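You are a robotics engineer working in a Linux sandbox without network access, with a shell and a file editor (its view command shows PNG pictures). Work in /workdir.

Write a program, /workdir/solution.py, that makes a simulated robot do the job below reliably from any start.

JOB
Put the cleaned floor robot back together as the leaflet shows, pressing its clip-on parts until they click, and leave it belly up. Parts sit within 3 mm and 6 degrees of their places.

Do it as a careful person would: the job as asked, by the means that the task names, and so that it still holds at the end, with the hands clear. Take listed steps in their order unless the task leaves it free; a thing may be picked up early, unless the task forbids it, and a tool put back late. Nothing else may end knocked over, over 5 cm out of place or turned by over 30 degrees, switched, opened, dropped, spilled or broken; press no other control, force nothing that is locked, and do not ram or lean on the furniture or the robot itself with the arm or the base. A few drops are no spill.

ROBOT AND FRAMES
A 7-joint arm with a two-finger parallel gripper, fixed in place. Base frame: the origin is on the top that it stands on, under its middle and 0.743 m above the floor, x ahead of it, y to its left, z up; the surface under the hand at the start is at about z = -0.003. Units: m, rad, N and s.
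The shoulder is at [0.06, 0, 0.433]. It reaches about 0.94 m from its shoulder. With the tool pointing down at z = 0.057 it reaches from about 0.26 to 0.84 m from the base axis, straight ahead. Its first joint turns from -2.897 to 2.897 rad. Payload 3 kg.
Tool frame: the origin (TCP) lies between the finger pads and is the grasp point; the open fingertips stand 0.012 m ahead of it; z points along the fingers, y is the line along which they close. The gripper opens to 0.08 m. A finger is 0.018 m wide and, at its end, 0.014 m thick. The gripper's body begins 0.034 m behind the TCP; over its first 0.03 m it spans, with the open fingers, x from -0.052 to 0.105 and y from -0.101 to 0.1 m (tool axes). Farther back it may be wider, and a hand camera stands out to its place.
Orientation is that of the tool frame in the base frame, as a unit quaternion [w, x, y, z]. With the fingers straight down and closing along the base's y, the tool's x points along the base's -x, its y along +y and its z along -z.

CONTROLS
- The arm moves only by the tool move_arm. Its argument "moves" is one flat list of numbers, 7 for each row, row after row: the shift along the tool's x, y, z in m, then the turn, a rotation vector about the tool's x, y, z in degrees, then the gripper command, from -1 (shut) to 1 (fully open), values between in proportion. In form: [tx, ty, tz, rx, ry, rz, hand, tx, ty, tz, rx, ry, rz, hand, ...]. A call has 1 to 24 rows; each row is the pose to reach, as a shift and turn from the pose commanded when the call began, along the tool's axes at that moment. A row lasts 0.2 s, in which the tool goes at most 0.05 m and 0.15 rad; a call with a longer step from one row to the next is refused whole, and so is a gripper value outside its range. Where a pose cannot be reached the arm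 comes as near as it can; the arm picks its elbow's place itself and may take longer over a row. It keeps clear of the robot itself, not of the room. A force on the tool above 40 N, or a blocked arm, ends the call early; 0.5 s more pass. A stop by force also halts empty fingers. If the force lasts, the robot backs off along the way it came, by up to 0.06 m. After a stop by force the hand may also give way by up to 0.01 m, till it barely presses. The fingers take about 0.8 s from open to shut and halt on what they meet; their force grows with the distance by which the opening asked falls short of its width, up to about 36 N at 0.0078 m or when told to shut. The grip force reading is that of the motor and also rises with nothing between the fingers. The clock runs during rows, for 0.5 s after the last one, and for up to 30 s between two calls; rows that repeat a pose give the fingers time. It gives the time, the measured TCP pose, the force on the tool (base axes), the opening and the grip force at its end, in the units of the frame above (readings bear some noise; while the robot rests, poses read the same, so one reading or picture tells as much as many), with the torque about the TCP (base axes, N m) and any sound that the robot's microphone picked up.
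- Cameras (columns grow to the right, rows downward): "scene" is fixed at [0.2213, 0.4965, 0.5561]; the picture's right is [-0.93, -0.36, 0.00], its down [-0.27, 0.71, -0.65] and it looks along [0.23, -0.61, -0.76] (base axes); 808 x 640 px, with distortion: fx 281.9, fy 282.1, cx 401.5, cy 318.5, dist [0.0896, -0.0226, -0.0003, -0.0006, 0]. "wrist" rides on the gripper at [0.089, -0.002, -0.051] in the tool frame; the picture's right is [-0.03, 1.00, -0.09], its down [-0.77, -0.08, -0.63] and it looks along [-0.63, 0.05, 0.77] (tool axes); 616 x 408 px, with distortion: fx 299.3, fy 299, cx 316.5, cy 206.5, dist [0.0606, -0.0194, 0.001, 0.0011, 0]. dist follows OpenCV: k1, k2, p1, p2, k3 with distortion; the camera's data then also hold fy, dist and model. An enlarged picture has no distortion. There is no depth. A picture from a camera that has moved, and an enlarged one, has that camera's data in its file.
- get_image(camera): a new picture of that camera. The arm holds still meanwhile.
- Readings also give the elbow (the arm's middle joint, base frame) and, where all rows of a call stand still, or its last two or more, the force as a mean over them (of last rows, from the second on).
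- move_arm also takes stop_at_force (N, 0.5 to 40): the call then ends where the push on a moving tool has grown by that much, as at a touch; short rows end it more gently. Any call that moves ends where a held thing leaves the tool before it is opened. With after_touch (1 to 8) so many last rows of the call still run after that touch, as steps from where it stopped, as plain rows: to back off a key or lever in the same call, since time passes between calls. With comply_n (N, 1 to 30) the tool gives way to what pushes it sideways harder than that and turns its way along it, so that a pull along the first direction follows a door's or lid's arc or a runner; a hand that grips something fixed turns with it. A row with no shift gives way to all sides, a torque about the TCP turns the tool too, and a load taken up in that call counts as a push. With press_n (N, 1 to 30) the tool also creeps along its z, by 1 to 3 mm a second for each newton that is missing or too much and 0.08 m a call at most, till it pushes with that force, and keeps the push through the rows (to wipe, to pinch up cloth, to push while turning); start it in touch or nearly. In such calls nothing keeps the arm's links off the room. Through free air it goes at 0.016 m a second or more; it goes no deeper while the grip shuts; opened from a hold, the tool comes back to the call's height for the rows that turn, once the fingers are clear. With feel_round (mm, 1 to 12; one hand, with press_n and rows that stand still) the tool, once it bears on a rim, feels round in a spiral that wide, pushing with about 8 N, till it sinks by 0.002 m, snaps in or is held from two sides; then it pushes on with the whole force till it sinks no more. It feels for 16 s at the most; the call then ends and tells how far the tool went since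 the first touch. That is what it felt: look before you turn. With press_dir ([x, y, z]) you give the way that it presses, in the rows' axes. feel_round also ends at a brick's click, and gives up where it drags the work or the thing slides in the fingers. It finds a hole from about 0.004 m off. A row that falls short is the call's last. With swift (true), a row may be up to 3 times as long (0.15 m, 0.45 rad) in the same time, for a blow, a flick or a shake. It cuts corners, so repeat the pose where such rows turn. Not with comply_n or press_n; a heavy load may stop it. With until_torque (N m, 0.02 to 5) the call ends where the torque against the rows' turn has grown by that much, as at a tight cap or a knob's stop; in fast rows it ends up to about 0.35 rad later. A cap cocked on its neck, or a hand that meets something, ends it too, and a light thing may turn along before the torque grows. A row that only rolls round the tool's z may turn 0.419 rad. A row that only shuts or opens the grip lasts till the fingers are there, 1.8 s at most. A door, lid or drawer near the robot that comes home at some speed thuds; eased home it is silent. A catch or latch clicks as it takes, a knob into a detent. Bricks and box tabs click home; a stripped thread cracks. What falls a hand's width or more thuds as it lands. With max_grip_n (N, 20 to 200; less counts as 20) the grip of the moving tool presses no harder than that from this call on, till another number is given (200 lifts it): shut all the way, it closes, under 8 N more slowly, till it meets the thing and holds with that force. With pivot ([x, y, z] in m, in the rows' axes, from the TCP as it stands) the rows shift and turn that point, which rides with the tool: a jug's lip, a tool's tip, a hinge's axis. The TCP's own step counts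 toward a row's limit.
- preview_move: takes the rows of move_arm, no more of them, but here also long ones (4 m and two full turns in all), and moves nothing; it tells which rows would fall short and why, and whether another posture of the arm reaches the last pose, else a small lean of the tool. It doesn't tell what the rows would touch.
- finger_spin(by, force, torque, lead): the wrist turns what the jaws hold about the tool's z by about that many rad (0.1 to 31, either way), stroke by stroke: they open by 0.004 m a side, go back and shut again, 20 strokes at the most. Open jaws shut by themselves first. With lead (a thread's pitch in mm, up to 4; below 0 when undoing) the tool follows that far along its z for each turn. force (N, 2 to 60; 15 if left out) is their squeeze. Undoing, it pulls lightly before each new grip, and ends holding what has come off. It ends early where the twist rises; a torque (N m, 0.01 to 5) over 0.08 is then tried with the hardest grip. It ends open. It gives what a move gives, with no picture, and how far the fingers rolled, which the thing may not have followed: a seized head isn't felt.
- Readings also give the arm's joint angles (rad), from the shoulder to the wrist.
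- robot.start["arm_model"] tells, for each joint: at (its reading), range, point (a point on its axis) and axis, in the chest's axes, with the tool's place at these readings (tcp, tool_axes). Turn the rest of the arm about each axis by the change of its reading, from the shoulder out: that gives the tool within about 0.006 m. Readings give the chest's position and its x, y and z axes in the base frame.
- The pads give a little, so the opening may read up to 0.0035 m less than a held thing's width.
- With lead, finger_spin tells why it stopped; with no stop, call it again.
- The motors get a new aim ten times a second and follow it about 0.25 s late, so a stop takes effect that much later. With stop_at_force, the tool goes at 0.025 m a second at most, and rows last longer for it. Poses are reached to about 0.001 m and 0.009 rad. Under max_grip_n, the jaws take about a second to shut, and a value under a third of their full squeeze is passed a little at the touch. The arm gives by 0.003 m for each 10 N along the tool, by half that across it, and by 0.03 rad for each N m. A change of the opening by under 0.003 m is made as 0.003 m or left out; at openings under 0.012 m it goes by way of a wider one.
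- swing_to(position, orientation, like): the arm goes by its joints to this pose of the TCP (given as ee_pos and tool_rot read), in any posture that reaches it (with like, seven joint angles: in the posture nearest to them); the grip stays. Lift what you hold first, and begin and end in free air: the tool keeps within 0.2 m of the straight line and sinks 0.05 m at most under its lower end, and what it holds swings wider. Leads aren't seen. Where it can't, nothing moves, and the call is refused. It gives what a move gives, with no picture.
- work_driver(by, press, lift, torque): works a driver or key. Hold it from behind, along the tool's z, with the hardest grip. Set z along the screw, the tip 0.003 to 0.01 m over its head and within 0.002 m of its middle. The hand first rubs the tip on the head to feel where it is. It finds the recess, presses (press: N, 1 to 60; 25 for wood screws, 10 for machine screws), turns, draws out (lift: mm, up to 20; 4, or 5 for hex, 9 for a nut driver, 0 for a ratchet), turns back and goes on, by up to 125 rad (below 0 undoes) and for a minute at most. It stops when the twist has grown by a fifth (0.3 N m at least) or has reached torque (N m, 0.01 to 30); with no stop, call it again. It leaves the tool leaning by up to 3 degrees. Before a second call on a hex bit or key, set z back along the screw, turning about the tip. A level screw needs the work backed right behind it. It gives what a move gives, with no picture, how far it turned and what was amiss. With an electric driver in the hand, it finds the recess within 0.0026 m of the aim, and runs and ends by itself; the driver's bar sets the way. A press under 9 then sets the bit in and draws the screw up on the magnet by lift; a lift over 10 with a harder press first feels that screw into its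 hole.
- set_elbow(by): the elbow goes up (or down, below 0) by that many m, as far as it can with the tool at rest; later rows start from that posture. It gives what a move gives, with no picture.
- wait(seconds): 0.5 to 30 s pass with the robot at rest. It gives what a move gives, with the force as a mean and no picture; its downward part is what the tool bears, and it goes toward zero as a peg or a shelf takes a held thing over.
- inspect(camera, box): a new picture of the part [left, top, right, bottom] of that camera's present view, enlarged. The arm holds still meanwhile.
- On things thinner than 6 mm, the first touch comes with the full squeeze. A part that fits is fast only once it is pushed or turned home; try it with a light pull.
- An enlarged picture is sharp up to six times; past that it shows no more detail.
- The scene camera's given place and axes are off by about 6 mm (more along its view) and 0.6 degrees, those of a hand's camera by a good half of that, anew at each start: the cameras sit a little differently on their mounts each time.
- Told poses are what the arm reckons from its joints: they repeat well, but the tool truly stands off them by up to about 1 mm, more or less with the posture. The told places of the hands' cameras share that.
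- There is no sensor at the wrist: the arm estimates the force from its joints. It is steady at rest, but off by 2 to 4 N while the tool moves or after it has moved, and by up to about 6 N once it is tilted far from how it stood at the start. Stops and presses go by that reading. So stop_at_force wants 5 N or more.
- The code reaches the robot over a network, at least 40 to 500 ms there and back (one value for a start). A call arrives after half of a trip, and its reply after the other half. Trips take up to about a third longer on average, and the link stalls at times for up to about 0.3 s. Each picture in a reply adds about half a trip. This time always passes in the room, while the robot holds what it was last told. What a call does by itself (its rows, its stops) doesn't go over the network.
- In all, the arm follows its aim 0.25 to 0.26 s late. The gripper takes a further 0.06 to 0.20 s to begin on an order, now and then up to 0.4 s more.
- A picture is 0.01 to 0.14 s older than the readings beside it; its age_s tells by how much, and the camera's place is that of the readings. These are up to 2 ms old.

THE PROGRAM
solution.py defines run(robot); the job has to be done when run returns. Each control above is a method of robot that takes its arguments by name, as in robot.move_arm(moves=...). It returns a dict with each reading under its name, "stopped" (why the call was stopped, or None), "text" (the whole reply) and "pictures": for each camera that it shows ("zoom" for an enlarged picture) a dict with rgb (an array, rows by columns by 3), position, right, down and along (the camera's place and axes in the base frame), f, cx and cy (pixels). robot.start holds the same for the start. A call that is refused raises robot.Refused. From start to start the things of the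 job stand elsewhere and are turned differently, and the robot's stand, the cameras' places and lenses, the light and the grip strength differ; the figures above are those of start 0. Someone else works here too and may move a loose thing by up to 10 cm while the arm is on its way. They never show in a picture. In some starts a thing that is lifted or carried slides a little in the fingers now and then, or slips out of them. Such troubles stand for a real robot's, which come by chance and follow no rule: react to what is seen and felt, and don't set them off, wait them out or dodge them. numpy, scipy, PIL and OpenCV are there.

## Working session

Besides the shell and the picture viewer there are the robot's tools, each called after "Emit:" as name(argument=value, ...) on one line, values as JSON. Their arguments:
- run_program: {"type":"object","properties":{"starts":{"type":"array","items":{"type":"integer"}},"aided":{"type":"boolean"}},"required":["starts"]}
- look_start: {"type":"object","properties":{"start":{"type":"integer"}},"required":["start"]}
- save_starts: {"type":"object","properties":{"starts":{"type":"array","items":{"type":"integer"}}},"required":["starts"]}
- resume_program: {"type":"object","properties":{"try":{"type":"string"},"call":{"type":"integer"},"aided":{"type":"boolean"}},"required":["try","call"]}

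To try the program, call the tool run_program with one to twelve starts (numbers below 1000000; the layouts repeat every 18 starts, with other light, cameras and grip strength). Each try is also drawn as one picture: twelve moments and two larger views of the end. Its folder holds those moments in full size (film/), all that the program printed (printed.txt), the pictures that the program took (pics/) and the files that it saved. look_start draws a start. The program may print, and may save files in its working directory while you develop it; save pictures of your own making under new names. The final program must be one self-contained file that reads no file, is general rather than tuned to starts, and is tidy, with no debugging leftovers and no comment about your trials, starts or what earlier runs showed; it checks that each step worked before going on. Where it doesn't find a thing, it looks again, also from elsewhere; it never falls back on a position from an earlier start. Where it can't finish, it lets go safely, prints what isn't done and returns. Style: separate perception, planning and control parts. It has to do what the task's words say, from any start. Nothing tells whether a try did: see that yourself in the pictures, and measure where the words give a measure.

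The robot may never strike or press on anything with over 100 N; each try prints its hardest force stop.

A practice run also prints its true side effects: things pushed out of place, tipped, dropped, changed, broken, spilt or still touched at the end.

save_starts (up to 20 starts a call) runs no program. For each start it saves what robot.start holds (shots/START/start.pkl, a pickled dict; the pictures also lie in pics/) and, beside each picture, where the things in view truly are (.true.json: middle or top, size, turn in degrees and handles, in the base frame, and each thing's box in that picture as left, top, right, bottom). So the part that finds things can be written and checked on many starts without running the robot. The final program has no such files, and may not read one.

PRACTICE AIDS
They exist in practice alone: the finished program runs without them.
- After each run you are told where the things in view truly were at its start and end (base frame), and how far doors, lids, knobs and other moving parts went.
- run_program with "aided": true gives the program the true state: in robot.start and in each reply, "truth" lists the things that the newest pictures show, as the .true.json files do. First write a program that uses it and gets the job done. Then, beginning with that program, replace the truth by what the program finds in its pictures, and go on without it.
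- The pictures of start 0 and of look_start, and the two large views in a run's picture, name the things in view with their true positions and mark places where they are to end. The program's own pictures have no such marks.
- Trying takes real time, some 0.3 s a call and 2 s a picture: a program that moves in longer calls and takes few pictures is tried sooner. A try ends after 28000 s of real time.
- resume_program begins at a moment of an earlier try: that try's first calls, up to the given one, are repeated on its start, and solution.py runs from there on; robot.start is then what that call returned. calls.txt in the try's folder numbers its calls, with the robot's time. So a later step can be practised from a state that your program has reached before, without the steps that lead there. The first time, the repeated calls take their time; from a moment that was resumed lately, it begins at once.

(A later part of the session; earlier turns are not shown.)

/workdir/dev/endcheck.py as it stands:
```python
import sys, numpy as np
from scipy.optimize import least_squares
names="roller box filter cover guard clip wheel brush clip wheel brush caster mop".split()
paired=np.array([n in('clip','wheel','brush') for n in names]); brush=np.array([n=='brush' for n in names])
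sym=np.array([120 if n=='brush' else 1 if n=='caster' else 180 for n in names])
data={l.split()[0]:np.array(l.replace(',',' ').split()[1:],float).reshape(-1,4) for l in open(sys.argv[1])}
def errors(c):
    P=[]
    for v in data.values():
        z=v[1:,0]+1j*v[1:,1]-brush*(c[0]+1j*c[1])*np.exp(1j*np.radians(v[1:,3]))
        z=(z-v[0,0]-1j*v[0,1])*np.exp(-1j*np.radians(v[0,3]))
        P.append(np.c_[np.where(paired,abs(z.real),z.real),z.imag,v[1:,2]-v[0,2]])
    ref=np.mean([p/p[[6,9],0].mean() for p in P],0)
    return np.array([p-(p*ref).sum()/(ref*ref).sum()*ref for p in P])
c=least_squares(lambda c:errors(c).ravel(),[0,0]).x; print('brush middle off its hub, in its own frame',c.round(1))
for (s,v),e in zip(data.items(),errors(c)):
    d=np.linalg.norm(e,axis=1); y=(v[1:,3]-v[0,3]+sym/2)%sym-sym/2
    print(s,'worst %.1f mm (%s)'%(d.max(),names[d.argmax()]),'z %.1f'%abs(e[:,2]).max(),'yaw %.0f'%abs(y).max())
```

Emit:
run_program(starts=[237,238,239,240,241,242,243,244,246,247])

```text
start 237: the program ran to its end; ended at 1044 s after 608 calls; force stops 0; side effects: none; picture: runs/053_start237/film.png
truly, at the start (base frame, m): floor robot body middle [0.453, 0.402, 0.04], turned 141.0 degrees; battery pack middle [0.275, 0.632, 0.022], turned 177.0 degrees; brush roller middle [0.71, 0.234, 0.019], turned 14.0 degrees; dust box middle [0.83, 0.343, 0.026], turned -43.0 degrees; mesh screen middle [0.203, 0.469, 0.013], turned -39.0 degrees; pleated filter middle [0.036, 0.564, 0.012], turned 92.0 degrees; battery cover middle [0.09, 0.692, 0.01], turned 4.0 degrees; brush guard middle [0.668, 0.091, 0.015], turned -70.0 degrees; axle clip middle [0.823, 0.274, 0.013], turned 89.0 degrees; wheel module middle [0.621, 0.322, 0.035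], turned -26.0 degrees; side brush middle [0.704, 0.403, 0.012], turned -60.0 degrees; axle clip middle [0.855, 0.19, 0.005], turned 132.0 degrees; wheel module middle [0.287, 0.503, 0.035], turned 140.0 degrees; side brush middle [0.209, 0.551, 0.012], turned -24.0 degrees; ball caster middle [0.679, 0.334, 0.02], turned -3.0 degrees; mop plate middle [0.063, 0.423, 0.01], turned -39.0 degrees
truly, at the end (base frame, m): floor robot body middle [0.454, 0.403, 0.04], turned 141.0 degrees; brush roller middle [0.447, 0.395, 0.057], turned 141.0 degrees; dust box middle [0.406, 0.343, 0.054], turned 141.0 degrees; pleated filter middle [0.406, 0.343, 0.078], turned -39.0 degrees; battery cover middle [0.495, 0.454, 0.071], turned -39.0 degrees; brush guard middle [0.447, 0.395, 0.074], turned -39.0 degrees; axle clip middle [0.514, 0.34, 0.07], turned -39.0 degrees; wheel module middle [0.539, 0.321, 0.057], turned -39.0 degrees; side brush middle [0.585, 0.422, 0.076], turned 141.0 degrees; axle clip middle [0.379, 0.449, 0.07], turned -39.0 degrees; wheel module middle [0.355, 0.469, 0.057], turned 141.0 degrees; side brush middle [0.446, 0.547, 0.076], turned 21.0 degrees; ball caster middle [0.529, 0.496, 0.07], turned -100.0 degrees; mop plate middle [0.378, 0.309, 0.074], turned 141.0 degrees; service mat middle [0.442, 0.416, 0.003], turned 150.0 degrees
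battery pack: it slipped out of the fingers
All parts are home.

start 238: the program ran to its end; ended at 1005 s after 594 calls; force stops 1, the hardest at 40 N; side effects: none; picture: runs/053_start238/film.png
truly, at the start (base frame, m): floor robot body middle [0.48, 0.014, 0.042], turned -132.0 degrees; battery pack middle [0.235, -0.089, 0.023], turned 41.0 degrees; brush roller middle [0.824, 0.273, 0.02], turned -127.0 degrees; dust box middle [0.631, 0.422, 0.027], turned 8.0 degrees; mesh screen middle [0.378, -0.193, 0.013], turned -138.0 degrees; pleated filter middle [0.22, -0.321, 0.012], turned -43.0 degrees; battery cover middle [0.097, -0.224, 0.011], turned -25.0 degrees; brush guard middle [0.85, 0.08, 0.013], turned 123.0 degrees; axle clip middle [0.651, 0.222, 0.013], turned -80.0 degrees; wheel module middle [0.607, 0.168, 0.037], turned 22.0 degrees; side brush middle [0.547, 0.313, 0.012], turned 33.0 degrees; axle clip middle [0.745, 0.367, 0.013], turned -69.0 degrees; wheel module middle [0.339, -0.127, 0.037], turned -144.0 degrees; side brush middle [0.269, -0.18, 0.012], turned 116.0 degrees; ball caster middle [0.455, 0.355, 0.012], turned 34.0 degrees; mop plate middle [0.358, -0.335, 0.012], turned 60.0 degrees
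truly, at the end (base frame, m): floor robot body middle [0.481, 0.014, 0.042], turned -132.0 degrees; brush roller middle [0.491, 0.007, 0.059], turned -132.0 degrees; dust box middle [0.542, -0.041, 0.057], turned 48.0 degrees; pleated filter middle [0.541, -0.041, 0.082], turned 48.0 degrees; battery cover middle [0.43, 0.061, 0.074], turned -132.0 degrees; brush guard middle [0.49, 0.006, 0.078], turned -132.0 degrees; axle clip middle [0.553, 0.075, 0.073], turned -131.0 degrees; wheel module middle [0.575, 0.099, 0.059], turned 48.0 degrees; side brush middle [0.474, 0.175, 0.08], turned 108.0 degrees; axle clip middle [0.428, -0.062, 0.073], turned -132.0 degrees; wheel module middle [0.406, -0.086, 0.059], turned -132.0 degrees; side brush middle [0.329, 0.015, 0.08], turned 108.0 degrees; ball caster middle [0.388, 0.1, 0.074], turned -44.0 degrees; mop plate middle [0.576, -0.072, 0.078], turned -132.0 degrees; service mat middle [0.48, 0.014, 0.003], turned -132.0 degrees; leaflet middle [0.709, -0.182, 0.128], turned -134.0 degrees
All parts are home.

start 239: the program ran to its end; ended at 821 s after 512 calls; force stops 0; side effects: none; picture: runs/053_start239/film.png
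truly, at the start (base frame, m): floor robot body middle [0.369, 0.126, 0.039], turned -79.0 degrees; battery pack middle [0.475, -0.33, 0.017], turned 93.0 degrees; brush roller middle [0.352, 0.453, 0.017], turned -84.0 degrees; dust box middle [0.189, 0.501, 0.024], turned 70.0 degrees; mesh screen middle [0.453, -0.082, 0.011], turned 90.0 degrees; pleated filter middle [0.34, -0.334, 0.008], turned -7.0 degrees; battery cover middle [0.281, -0.249, 0.009], turned 99.0 degrees; brush guard middle [0.485, 0.522, 0.013], turned -143.0 degrees; axle clip middle [0.246, 0.441, 0.011], turned 24.0 degrees; wheel module middle [0.312, 0.326, 0.034], turned 70.0 degrees; side brush middle [0.195, 0.359, 0.01], turned 36.0 degrees; axle clip middle [0.055, 0.355, 0.003], turned 8.0 degrees; wheel module middle [0.352, -0.069, 0.034], turned 103.0 degrees; side brush middle [0.358, -0.143, 0.01], turned 120.0 degrees; ball caster middle [0.256, 0.599, 0.01], turned 80.0 degrees; mop plate middle [0.532, -0.157, 0.01], turned 95.0 degrees
truly, at the end (base frame, m): floor robot body middle [0.369, 0.126, 0.039], turned -79.0 degrees; brush roller middle [0.381, 0.13, 0.056], turned -79.0 degrees; dust box middle [0.447, 0.141, 0.053], turned 101.0 degrees; pleated filter middle [0.446, 0.14, 0.077], turned 101.0 degrees; battery cover middle [0.304, 0.113, 0.07], turned 101.0 degrees; brush guard middle [0.381, 0.128, 0.073], turned 101.0 degrees; axle clip middle [0.364, 0.216, 0.069], turned 101.0 degrees; wheel module middle [0.358, 0.247, 0.055], turned 101.0 degrees; side brush middle [0.241, 0.212, 0.075], turned 162.0 degrees; axle clip middle [0.398, 0.041, 0.069], turned -79.0 degrees; wheel module middle [0.404, 0.01, 0.055], turned -79.0 degrees; side brush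 middle [0.3, 0.013, 0.075], turned 41.0 degrees; ball caster middle [0.25, 0.103, 0.069], turned 151.0 degrees; mop plate middle [0.491, 0.15, 0.073], turned 101.0 degrees; service mat middle [0.354, 0.126, 0.001], turned -84.0 degrees; leaflet middle [0.657, 0.222, 0.127], turned -85.0 degrees
All parts are home.

start 240: the program ran to its end; ended at 1104 s after 514 calls; force stops 0; side effects: none; picture: runs/053_start240/film.png
truly, at the start (base frame, m): floor robot body middle [0.364, 0.072, 0.038], turned -94.0 degrees; battery pack middle [0.235, -0.134, 0.019], turned 81.0 degrees; brush roller middle [0.484, 0.506, 0.015], turned 78.0 degrees; dust box middle [0.265, 0.493, 0.023], turned -134.0 degrees; mesh screen middle [0.427, -0.153, 0.009], turned 83.0 degrees; pleated filter middle [0.39, -0.304, 0.008], turned -66.0 degrees; battery cover middle [0.191, -0.352, 0.007], turned -131.0 degrees; brush guard middle [0.597, 0.42, 0.008], turned -97.0 degrees; axle clip middle [0.363, 0.558, 0.001], turned -138.0 degrees; wheel module middle [0.368, 0.257, 0.032], turned 92.0 degrees; side brush middle [0.329, 0.327, 0.008], turned -50.0 degrees; axle clip middle [0.354, 0.486, 0.009], turned -51.0 degrees; wheel module middle [0.34, -0.131, 0.032], turned 85.0 degrees; side brush middle [0.322, -0.212, 0.008], turned 119.0 degrees; ball caster middle [0.329, 0.413, 0.016], turned -122.0 degrees; mop plate middle [0.498, -0.239, 0.008], turned -90.0 degrees
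truly, at the end (base frame, m): floor robot body middle [0.365, 0.073, 0.038], turned -94.0 degrees; brush roller middle [0.376, 0.071, 0.054], turned -94.0 degrees; dust box middle [0.444, 0.068, 0.052], turned -94.0 degrees; pleated filter middle [0.444, 0.067, 0.076], turned 86.0 degrees; battery cover middle [0.297, 0.078, 0.069], turned -94.0 degrees; brush guard middle [0.376, 0.072, 0.073], turned -94.0 degrees; axle clip middle [0.37, -0.018, 0.068], turned -94.0 degrees; wheel module middle [0.368, -0.05, 0.054], turned -94.0 degrees; side brush middle [0.262, 0.191, 0.074], turned 145.0 degrees; axle clip middle [0.383, 0.162, 0.068], turned -93.0 degrees; wheel module middle [0.385, 0.194, 0.054], turned 86.0 degrees; side brush middle [0.266, -0.02, 0.074], turned 27.0 degrees; ball caster middle [0.241, 0.082, 0.069], turned -12.0 degrees; mop plate middle [0.49, 0.064, 0.072], turned -94.0 degrees; service mat middle [0.364, 0.072, -0.001], turned -94.0 degrees; leaflet middle [0.671, 0.092, 0.125], turned -96.0 degrees
All parts are home.

start 241: the program ran to its end; ended at 899 s after 528 calls; force stops 0; side effects: none; picture: runs/053_start241/film.png
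truly, at the start (base frame, m): floor robot body middle [0.403, 0.101, 0.037], turned -96.0 degrees; battery pack middle [0.22, -0.104, 0.018], turned -126.0 degrees; brush roller middle [0.538, 0.516, 0.015], turned -81.0 degrees; dust box middle [0.335, 0.496, 0.022], turned -157.0 degrees; mesh screen middle [0.422, -0.119, 0.009], turned 51.0 degrees; pleated filter middle [0.363, -0.259, 0.008], turned -12.0 degrees; battery cover middle [0.189, -0.284, 0.007], turned 19.0 degrees; brush guard middle [0.639, 0.437, 0.011], turned 118.0 degrees; axle clip middle [0.337, 0.557, 0.009], turned 35.0 degrees; wheel module middle [0.44, 0.296, 0.032], turned -112.0 degrees; side brush middle [0.315, 0.362, 0.008], turned -172.0 degrees; axle clip middle [0.466, 0.594, 0.001], turned 1.0 degrees; wheel module middle [0.341, -0.097, 0.032], turned 87.0 degrees; side brush middle [0.314, -0.184, 0.008], turned -49.0 degrees; ball caster middle [0.436, 0.361, 0.016], turned 44.0 degrees; mop plate middle [0.468, -0.267, 0.008], turned -83.0 degrees
truly, at the end (base frame, m): floor robot body middle [0.404, 0.101, 0.037], turned -96.0 degrees; brush roller middle [0.416, 0.101, 0.054], turned -96.0 degrees; dust box middle [0.481, 0.093, 0.051], turned -96.0 degrees; pleated filter middle [0.481, 0.093, 0.076], turned 84.0 degrees; battery cover middle [0.337, 0.108, 0.068], turned -96.0 degrees; brush guard middle [0.415, 0.1, 0.072], turned 84.0 degrees; axle clip middle [0.425, 0.189, 0.067], turned 83.0 degrees; wheel module middle [0.428, 0.22, 0.053], turned -96.0 degrees; side brush middle [0.307, 0.221, 0.073], turned 144.0 degrees; axle clip middle [0.405, 0.011, 0.067], turned 84.0 degrees; wheel module middle [0.402, -0.02, 0.053], turned -96.0 degrees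; side brush middle [0.284, 0.015, 0.073], turned 144.0 degrees; ball caster middle [0.282, 0.114, 0.068], turned 155.0 degrees; mop plate middle [0.526, 0.088, 0.071], turned 84.0 degrees; service mat middle [0.392, 0.109, -0.001], turned -103.0 degrees; leaflet middle [0.72, 0.119, 0.125], turned -103.0 degrees
All parts are home.

start 242: the program ran to its end; ended at 1046 s after 539 calls; force stops 0; side effects: none; picture: runs/053_start242/film.png
truly, at the start (base frame, m): floor robot body middle [0.38, 0.065, 0.043], turned -87.0 degrees; battery pack middle [0.236, -0.21, 0.024], turned -132.0 degrees; brush roller middle [0.431, 0.41, 0.021], turned -95.0 degrees; dust box middle [0.381, 0.564, 0.025], turned -155.0 degrees; mesh screen middle [0.422, -0.184, 0.014], turned 76.0 degrees; pleated filter middle [0.377, -0.371, 0.014], turned 152.0 degrees; battery cover middle [0.228, -0.332, 0.013], turned -132.0 degrees; brush guard middle [0.563, 0.441, 0.017], turned -125.0 degrees; axle clip middle [0.275, 0.455, 0.014], turned 62.0 degrees; wheel module middle [0.367, 0.267, 0.038], turned 116.0 degrees; side brush middle [0.258, 0.324, 0.013], turned -146.0 degrees; axle clip middle [0.264, 0.404, 0.014], turned 111.0 degrees; wheel module middle [0.338, -0.13, 0.038], turned 77.0 degrees; side brush middle [0.32, -0.218, 0.013], turned 144.0 degrees; ball caster middle [0.147, 0.356, 0.013], turned -103.0 degrees; mop plate middle [0.506, -0.246, 0.013], turned 103.0 degrees
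truly, at the end (base frame, m): floor robot body middle [0.381, 0.065, 0.043], turned -87.0 degrees; brush roller middle [0.392, 0.067, 0.061], turned -87.0 degrees; dust box middle [0.463, 0.069, 0.058], turned -87.0 degrees; pleated filter middle [0.463, 0.07, 0.083], turned -87.0 degrees; battery cover middle [0.311, 0.061, 0.075], turned -87.0 degrees; brush guard middle [0.393, 0.066, 0.079], turned -87.0 degrees; axle clip middle [0.398, -0.027, 0.074], turned -87.0 degrees; wheel module middle [0.386, 0.191, 0.06], turned 93.0 degrees; side brush middle [0.281, 0.173, 0.081], turned 33.0 degrees; axle clip middle [0.387, 0.158, 0.074], turned 93.0 degrees; wheel module middle [0.4, -0.059, 0.061], turned 93.0 degrees; side brush middle [0.273, -0.043, 0.081], turned 153.0 degrees; ball caster middle [0.255, 0.058, 0.075], turned -5.0 degrees; mop plate middle [0.509, 0.072, 0.079], turned 93.0 degrees; service mat middle [0.368, 0.077, 0.004], turned -95.0 degrees; leaflet middle [0.692, 0.083, 0.13], turned -93.0 degrees
wheel module: the jaws did not shut on it
side brush: it has moved
All parts are home.

start 243: the program ran to its end; ended at 1188 s after 577 calls; force stops 0; side effects: none; picture: runs/053_start243/film.png
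truly, at the start (base frame, m): floor robot body middle [0.375, -0.304, 0.04], turned -180.0 degrees; battery pack middle [0.138, -0.204, 0.022], turned 18.0 degrees; brush roller middle [0.713, -0.298, 0.019], turned -175.0 degrees; dust box middle [0.846, -0.195, 0.022], turned -108.0 degrees; mesh screen middle [0.163, -0.388, 0.012], turned 8.0 degrees; pleated filter middle [0.025, -0.402, 0.012], turned 8.0 degrees; battery cover middle [0.099, -0.287, 0.011], turned -166.0 degrees; brush guard middle [0.744, -0.414, 0.015], turned -13.0 degrees; axle clip middle [0.633, -0.03, 0.005], turned 63.0 degrees; wheel module middle [0.578, -0.253, 0.035], turned -7.0 degrees; side brush middle [0.608, -0.149, 0.011], turned 22.0 degrees; axle clip middle [0.696, -0.168, 0.012], turned 172.0 degrees; wheel module middle [0.199, -0.308, 0.035], turned 10.0 degrees; side brush middle [-0.046, -0.264, 0.011], turned 139.0 degrees; ball caster middle [0.632, -0.221, 0.019], turned 171.0 degrees; mop plate middle [0.038, -0.455, 0.011], turned -172.0 degrees
truly, at the end (base frame, m): floor robot body middle [0.376, -0.305, 0.04], turned -180.0 degrees; brush roller middle [0.377, -0.316, 0.057], turned -180.0 degrees; dust box middle [0.377, -0.383, 0.054], turned -179.0 degrees; pleated filter middle [0.376, -0.383, 0.078], turned -179.0 degrees; battery cover middle [0.375, -0.239, 0.071], turned 0.0 degrees; brush guard middle [0.376, -0.316, 0.075], turned -180.0 degrees; axle clip middle [0.288, -0.317, 0.07], turned 0.0 degrees; wheel module middle [0.495, -0.316, 0.056], turned 0.0 degrees; side brush middle [0.483, -0.196, 0.076], turned 60.0 degrees; axle clip middle [0.464, -0.316, 0.07], turned -180.0 degrees; wheel module middle [0.256, -0.317, 0.056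], turned 0.0 degrees; side brush middle [0.278, -0.216, 0.076], turned -59.0 degrees; ball caster middle [0.375, -0.184, 0.07], turned -116.0 degrees; mop plate middle [0.377, -0.427, 0.074], turned 1.0 degrees; service mat middle [0.389, -0.3, 0.003], turned -175.0 degrees; leaflet middle [0.43, -0.62, 0.129], turned 180.0 degrees
battery cover: the jaws did not shut on it
All parts are home.

start 244: the program ran to its end; ended at 1152 s after 611 calls; force stops 0; side effects: none; picture: runs/053_start244/film.png
truly, at the start (base frame, m): floor robot body middle [0.343, 0.214, 0.039], turned -79.0 degrees; battery pack middle [0.244, -0.005, 0.02], turned 90.0 degrees; brush roller middle [0.334, 0.585, 0.017], turned -87.0 degrees; dust box middle [0.175, 0.647, 0.024], turned 173.0 degrees; mesh screen middle [0.429, -0.018, 0.01], turned 98.0 degrees; pleated filter middle [0.403, -0.209, 0.009], turned -40.0 degrees; battery cover middle [0.22, -0.208, 0.008], turned 63.0 degrees; brush guard middle [0.48, 0.609, 0.012], turned -90.0 degrees; axle clip middle [0.23, 0.515, 0.01], turned 31.0 degrees; wheel module middle [0.312, 0.427, 0.034], turned 113.0 degrees; side brush middle [0.168, 0.442, 0.009], turned -63.0 degrees; axle clip middle [0.047, 0.463, 0.002], turned 27.0 degrees; wheel module middle [0.346, 0.01, 0.034], turned 97.0 degrees; side brush middle [0.362, -0.094, 0.009], turned 27.0 degrees; ball caster middle [0.271, 0.576, 0.017], turned 7.0 degrees; mop plate middle [0.507, -0.074, 0.009], turned 106.0 degrees
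truly, at the end (base frame, m): floor robot body middle [0.344, 0.215, 0.039], turned -79.0 degrees; brush roller middle [0.355, 0.218, 0.056], turned -79.0 degrees; dust box middle [0.424, 0.23, 0.054], turned -79.0 degrees; pleated filter middle [0.424, 0.229, 0.079], turned 101.0 degrees; battery cover middle [0.275, 0.202, 0.071], turned 100.0 degrees; brush guard middle [0.355, 0.217, 0.075], turned -79.0 degrees; axle clip middle [0.338, 0.308, 0.07], turned 101.0 degrees; wheel module middle [0.332, 0.34, 0.056], turned 101.0 degrees; side brush middle [0.231, 0.308, 0.077], turned 41.0 degrees; axle clip middle [0.372, 0.126, 0.07], turned 101.0 degrees; wheel module middle [0.378, 0.093, 0.057], turned -79.0 degrees; side brush middle [0.264, 0.079, 0.077], turned -79.0 degrees; ball caster middle [0.22, 0.191, 0.071], turned 146.0 degrees; mop plate middle [0.47, 0.238, 0.075], turned 101.0 degrees; service mat middle [0.338, 0.218, 0.0], turned -85.0 degrees; leaflet middle [0.664, 0.306, 0.126], turned -85.0 degrees
mop plate: it slipped out of the fingers
side brush: it slipped out of the fingers
All parts are home.

start 246: the program ran to its end; ended at 1481 s after 798 calls; force stops 0; side effects: none; picture: runs/053_start246/film.png
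truly, at the start (base frame, m): floor robot body middle [0.47, 0.052, 0.044], turned -125.0 degrees; battery pack middle [0.182, -0.138, 0.025], turned 70.0 degrees; brush roller middle [0.681, 0.297, 0.022], turned -126.0 degrees; dust box middle [0.643, 0.47, 0.029], turned -91.0 degrees; mesh screen middle [0.382, -0.192, 0.015], turned 37.0 degrees; pleated filter middle [0.295, -0.302, 0.015], turned -127.0 degrees; battery cover middle [0.172, -0.262, 0.014], turned -45.0 degrees; brush guard middle [0.814, 0.213, 0.017], turned -163.0 degrees; axle clip middle [0.583, 0.323, 0.015], turned 14.0 degrees; wheel module middle [0.559, 0.219, 0.039], turned 61.0 degrees; side brush middle [0.482, 0.333, 0.014], turned 43.0 degrees; axle clip middle [0.563, 0.385, 0.015], turned 169.0 degrees; wheel module middle [0.32, -0.091, 0.039], turned 29.0 degrees; side brush middle [0.096, -0.196, 0.014], turned 39.0 degrees; ball caster middle [0.494, 0.397, 0.022], turned 10.0 degrees; mop plate middle [0.392, -0.294, 0.014], turned 48.0 degrees
truly, at the end (base frame, m): floor robot body middle [0.471, 0.052, 0.044], turned -125.0 degrees; brush roller middle [0.481, 0.046, 0.061], turned -125.0 degrees; dust box middle [0.538, 0.005, 0.058], turned -125.0 degrees; pleated filter middle [0.537, 0.005, 0.083], turned 55.0 degrees; battery cover middle [0.415, 0.092, 0.076], turned 55.0 degrees; brush guard middle [0.481, 0.045, 0.08], turned 55.0 degrees; axle clip middle [0.428, -0.03, 0.075], turned -125.0 degrees; wheel module middle [0.552, 0.147, 0.061], turned 55.0 degrees; side brush middle [0.46, 0.197, 0.081], turned -5.0 degrees; axle clip middle [0.533, 0.12, 0.075], turned -125.0 degrees; wheel module middle [0.409, -0.056, 0.06], turned -125.0 degrees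; side brush middle [0.321, 0.034, 0.081], turned 115.0 degrees; ball caster middle [0.369, 0.124, 0.075], turned -71.0 degrees; mop plate middle [0.575, -0.021, 0.079], turned 55.0 degrees; service mat middle [0.458, 0.046, 0.005], turned -126.0 degrees; leaflet middle [0.734, -0.087, 0.131], turned -126.0 degrees
battery cover: it slipped out of the fingers
battery cover: it slipped out of the fingers
axle clip: it has moved
dust box: it slipped out of the fingers
All parts are home.

start 247: the program ran to its end; ended at 878 s after 488 calls; force stops 0; side effects: none; picture: runs/053_start247/film.png
truly, at the start (base frame, m): floor robot body middle [0.361, 0.072, 0.039], turned -80.0 degrees; battery pack middle [0.251, -0.222, 0.021], turned -180.0 degrees; brush roller middle [0.374, 0.386, 0.019], turned -89.0 degrees; dust box middle [0.207, 0.404, 0.025], turned -67.0 degrees; mesh screen middle [0.426, -0.141, 0.012], turned -119.0 degrees; pleated filter middle [0.363, -0.337, 0.012], turned -98.0 degrees; battery cover middle [0.237, -0.344, 0.011], turned 69.0 degrees; brush guard middle [0.498, 0.401, 0.015], turned 6.0 degrees; axle clip middle [0.291, 0.395, 0.012], turned 101.0 degrees; wheel module middle [0.341, 0.27, 0.034], turned -111.0 degrees; side brush middle [0.194, 0.282, 0.011], turned -164.0 degrees; axle clip middle [0.034, 0.356, 0.005], turned -6.0 degrees; wheel module middle [0.356, -0.121, 0.034], turned 105.0 degrees; side brush middle [0.342, -0.205, 0.011], turned 7.0 degrees; ball caster middle [0.244, 0.536, 0.012], turned -97.0 degrees; mop plate middle [0.5, -0.276, 0.011], turned -66.0 degrees
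truly, at the end (base frame, m): floor robot body middle [0.361, 0.072, 0.039], turned -80.0 degrees; brush roller middle [0.373, 0.076, 0.056], turned -80.0 degrees; dust box middle [0.436, 0.086, 0.053], turned -80.0 degrees; pleated filter middle [0.436, 0.085, 0.076], turned 101.0 degrees; battery cover middle [0.298, 0.061, 0.069], turned 100.0 degrees; brush guard middle [0.372, 0.074, 0.073], turned -80.0 degrees; axle clip middle [0.357, 0.159, 0.068], turned 100.0 degrees; wheel module middle [0.351, 0.189, 0.055], turned -80.0 degrees; side brush middle [0.239, 0.157, 0.074], turned 160.0 degrees; axle clip middle [0.388, -0.01, 0.068], turned 100.0 degrees; wheel module middle [0.393, -0.04, 0.055], turned 100.0 degrees; side brush middle [0.287, -0.054, 0.074], turned -80.0 degrees; ball caster middle [0.246, 0.051, 0.069], turned -33.0 degrees; mop plate middle [0.479, 0.094, 0.072], turned 100.0 degrees; service mat middle [0.354, 0.071, 0.003], turned -89.0 degrees; leaflet middle [0.655, 0.112, 0.129], turned -87.0 degrees
All parts are home.
```

```bash
cd /workdir; cat > /tmp/e053.txt <<'E'
237 454 403 40 141, 447 395 57 141, 406 343 54 141, 406 343 78 -39, 495 454 71 -39, 447 395 74 -39, 514 340 70 -39, 539 321 57 -39, 585 422 76 141, 379 449 70 -39, 355 469 57 141, 446 547 76 21, 529 496 70 -100, 378 309 74 141
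238 481 14 42 -132, 491 7 59 -132, 542 -41 57 48, 541 -41 82 48, 430 61 74 -132, 490 6 78 -132, 553 75 73 -131, 575 99 59 48, 474 175 80 108, 428 -62 73 -132, 406 -86 59 -132, 329 15 80 108, 388 100 74 -44, 576 -72 78 -132
239 369 126 39 -79, 381 130 56 -79, 447 141 53 101, 446 140 77 101, 304 113 70 101, 381 128 73 101, 364 216 69 101, 358 247 55 101, 241 212 75 162, 398 41 69 -79, 404 10 55 -79, 300 13 75 41, 250 103 69 151, 491 150 73 101
240 365 73 38 -94, 376 71 54 -94, 444 68 52 -94, 444 67 76 86, 297 78 69 -94, 376 72 73 -94, 370 -18 68 -94, 368 -50 54 -94, 262 191 74 145, 383 162 68 -93, 385 194 54 86, 266 -20 74 27, 241 82 69 -12, 490 64 72 -94
241 404 101 37 -96, 416 101 54 -96, 481 93 51 -96, 481 93 76 84, 337 108 68 -96, 415 100 72 84, 425 189 67 83, 428 220 53 -96, 307 221 73 144, 405 11 67 84, 402 -20 53 -96, 284 15 73 144, 282 114 68 155, 526 88 71 84
242 381 65 43 -87, 392 67 61 -87, 463 69 58 -87, 463 70 83 -87, 311 61 75 -87, 393 66 79 -87, 398 -27 74 -87, 386 191 60 93, 281 173 81 33, 387 158 74 93, 400 -59 61 93, 273 -43 81 153, 255 58 75 -5, 509 72 79 93
243 376 -305 40 -180, 377 -316 57 -180, 377 -383 54 -179, 376 -383 78 -179, 375 -239 71 0, 376 -316 75 -180, 288 -317 70 0, 495 -316 56 0, 483 -196 76 60, 464 -316 70 -180, 256 -317 56 0, 278 -216 76 -59, 375 -184 70 -116, 377 -427 74 1
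244 344 215 39 -79, 355 218 56 -79, 424 230 54 -79, 424 229 79 101, 275 202 71 100, 355 217 75 -79, 338 308 70 101, 332 340 56 101, 231 308 77 41, 372 126 70 101, 378 93 57 -79, 264 79 77 -79, 220 191 71 146, 470 238 75 101
246 471 52 44 -125, 481 46 61 -125, 538 5 58 -125, 537 5 83 55, 415 92 76 55, 481 45 80 55, 428 -30 75 -125, 552 147 61 55, 460 197 81 -5, 533 120 75 -125, 409 -56 60 -125, 321 34 81 115, 369 124 75 -71, 575 -21 79 55
247 361 72 39 -80, 373 76 56 -80, 436 86 53 -80, 436 85 76 101, 298 61 69 100, 372 74 73 -80, 357 159 68 100, 351 189 55 -80, 239 157 74 160, 388 -10 68 100, 393 -40 55 100, 287 -54 74 -80, 246 51 69 -33, 479 94 72 100
E
python3 dev/endcheck.py /tmp/e053.txt; cmp solution.py runs/053_start246/solution.py && echo "solution.py is the tested build"; python3 dev/lint.py
```

```text
brush middle off its hub, in its own frame [11.3 -0. ]
237 worst 1.5 mm (wheel) z 1.0 yaw 0
238 worst 1.8 mm (brush) z 0.5 yaw 1
239 worst 1.3 mm (roller) z 0.7 yaw 1
240 worst 2.4 mm (roller) z 1.1 yaw 1
241 worst 1.3 mm (box) z 0.7 yaw 1
242 worst 1.3 mm (wheel) z 0.9 yaw 0
243 worst 1.3 mm (brush) z 0.5 yaw 1
244 worst 2.2 mm (wheel) z 0.9 yaw 1
246 worst 1.1 mm (box) z 0.9 yaw 0
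247 worst 1.9 mm (roller) z 0.8 yaw 1
solution.py is the tested build
unused ['_', '__init__']
undefined []
longest [128, 129, 129, 129, 130, 130, 130, 130]
```

View /workdir/runs/053_start246/film.png

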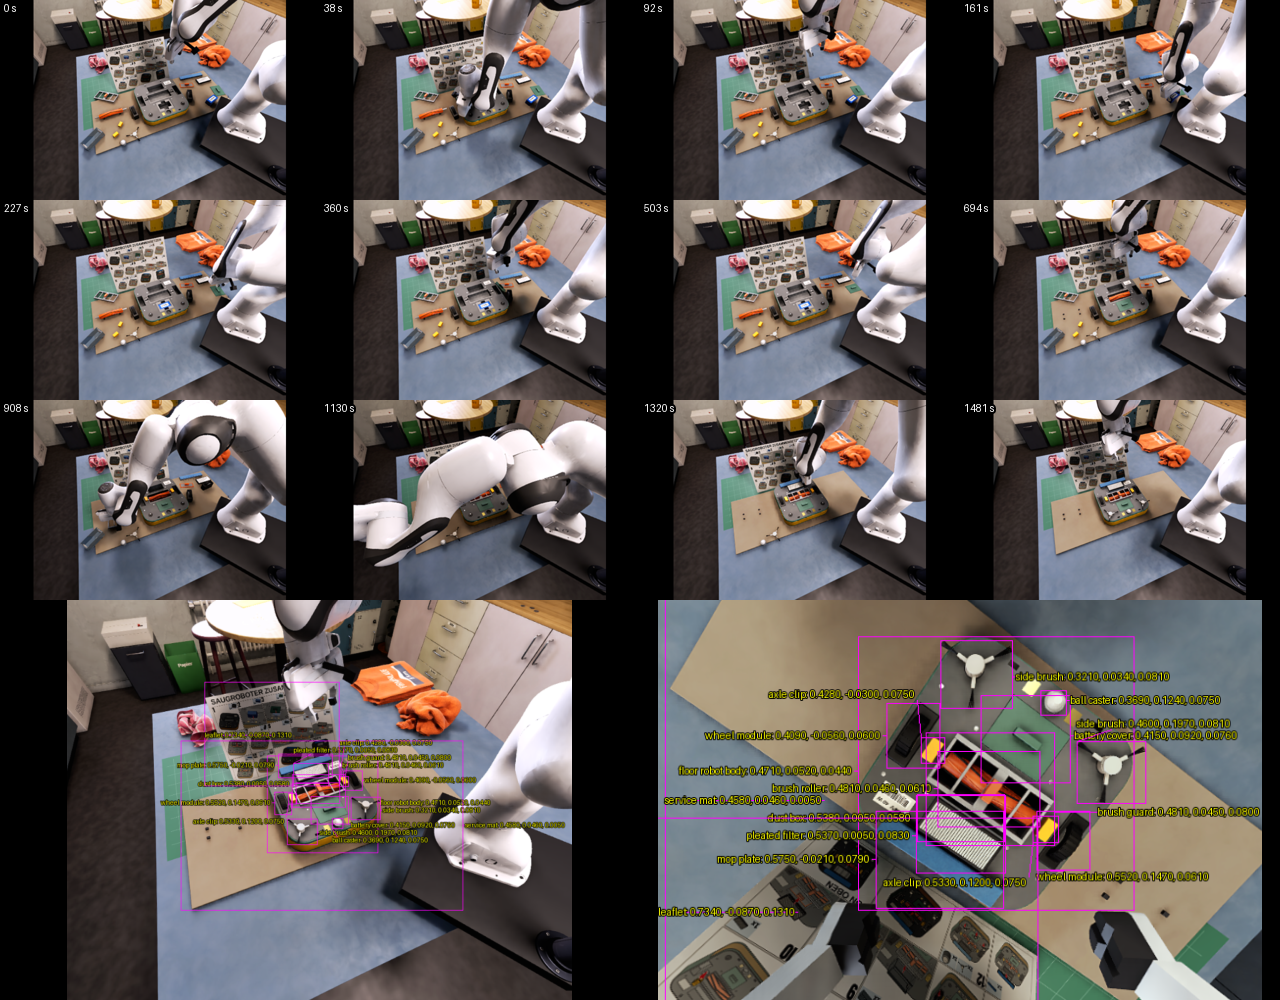

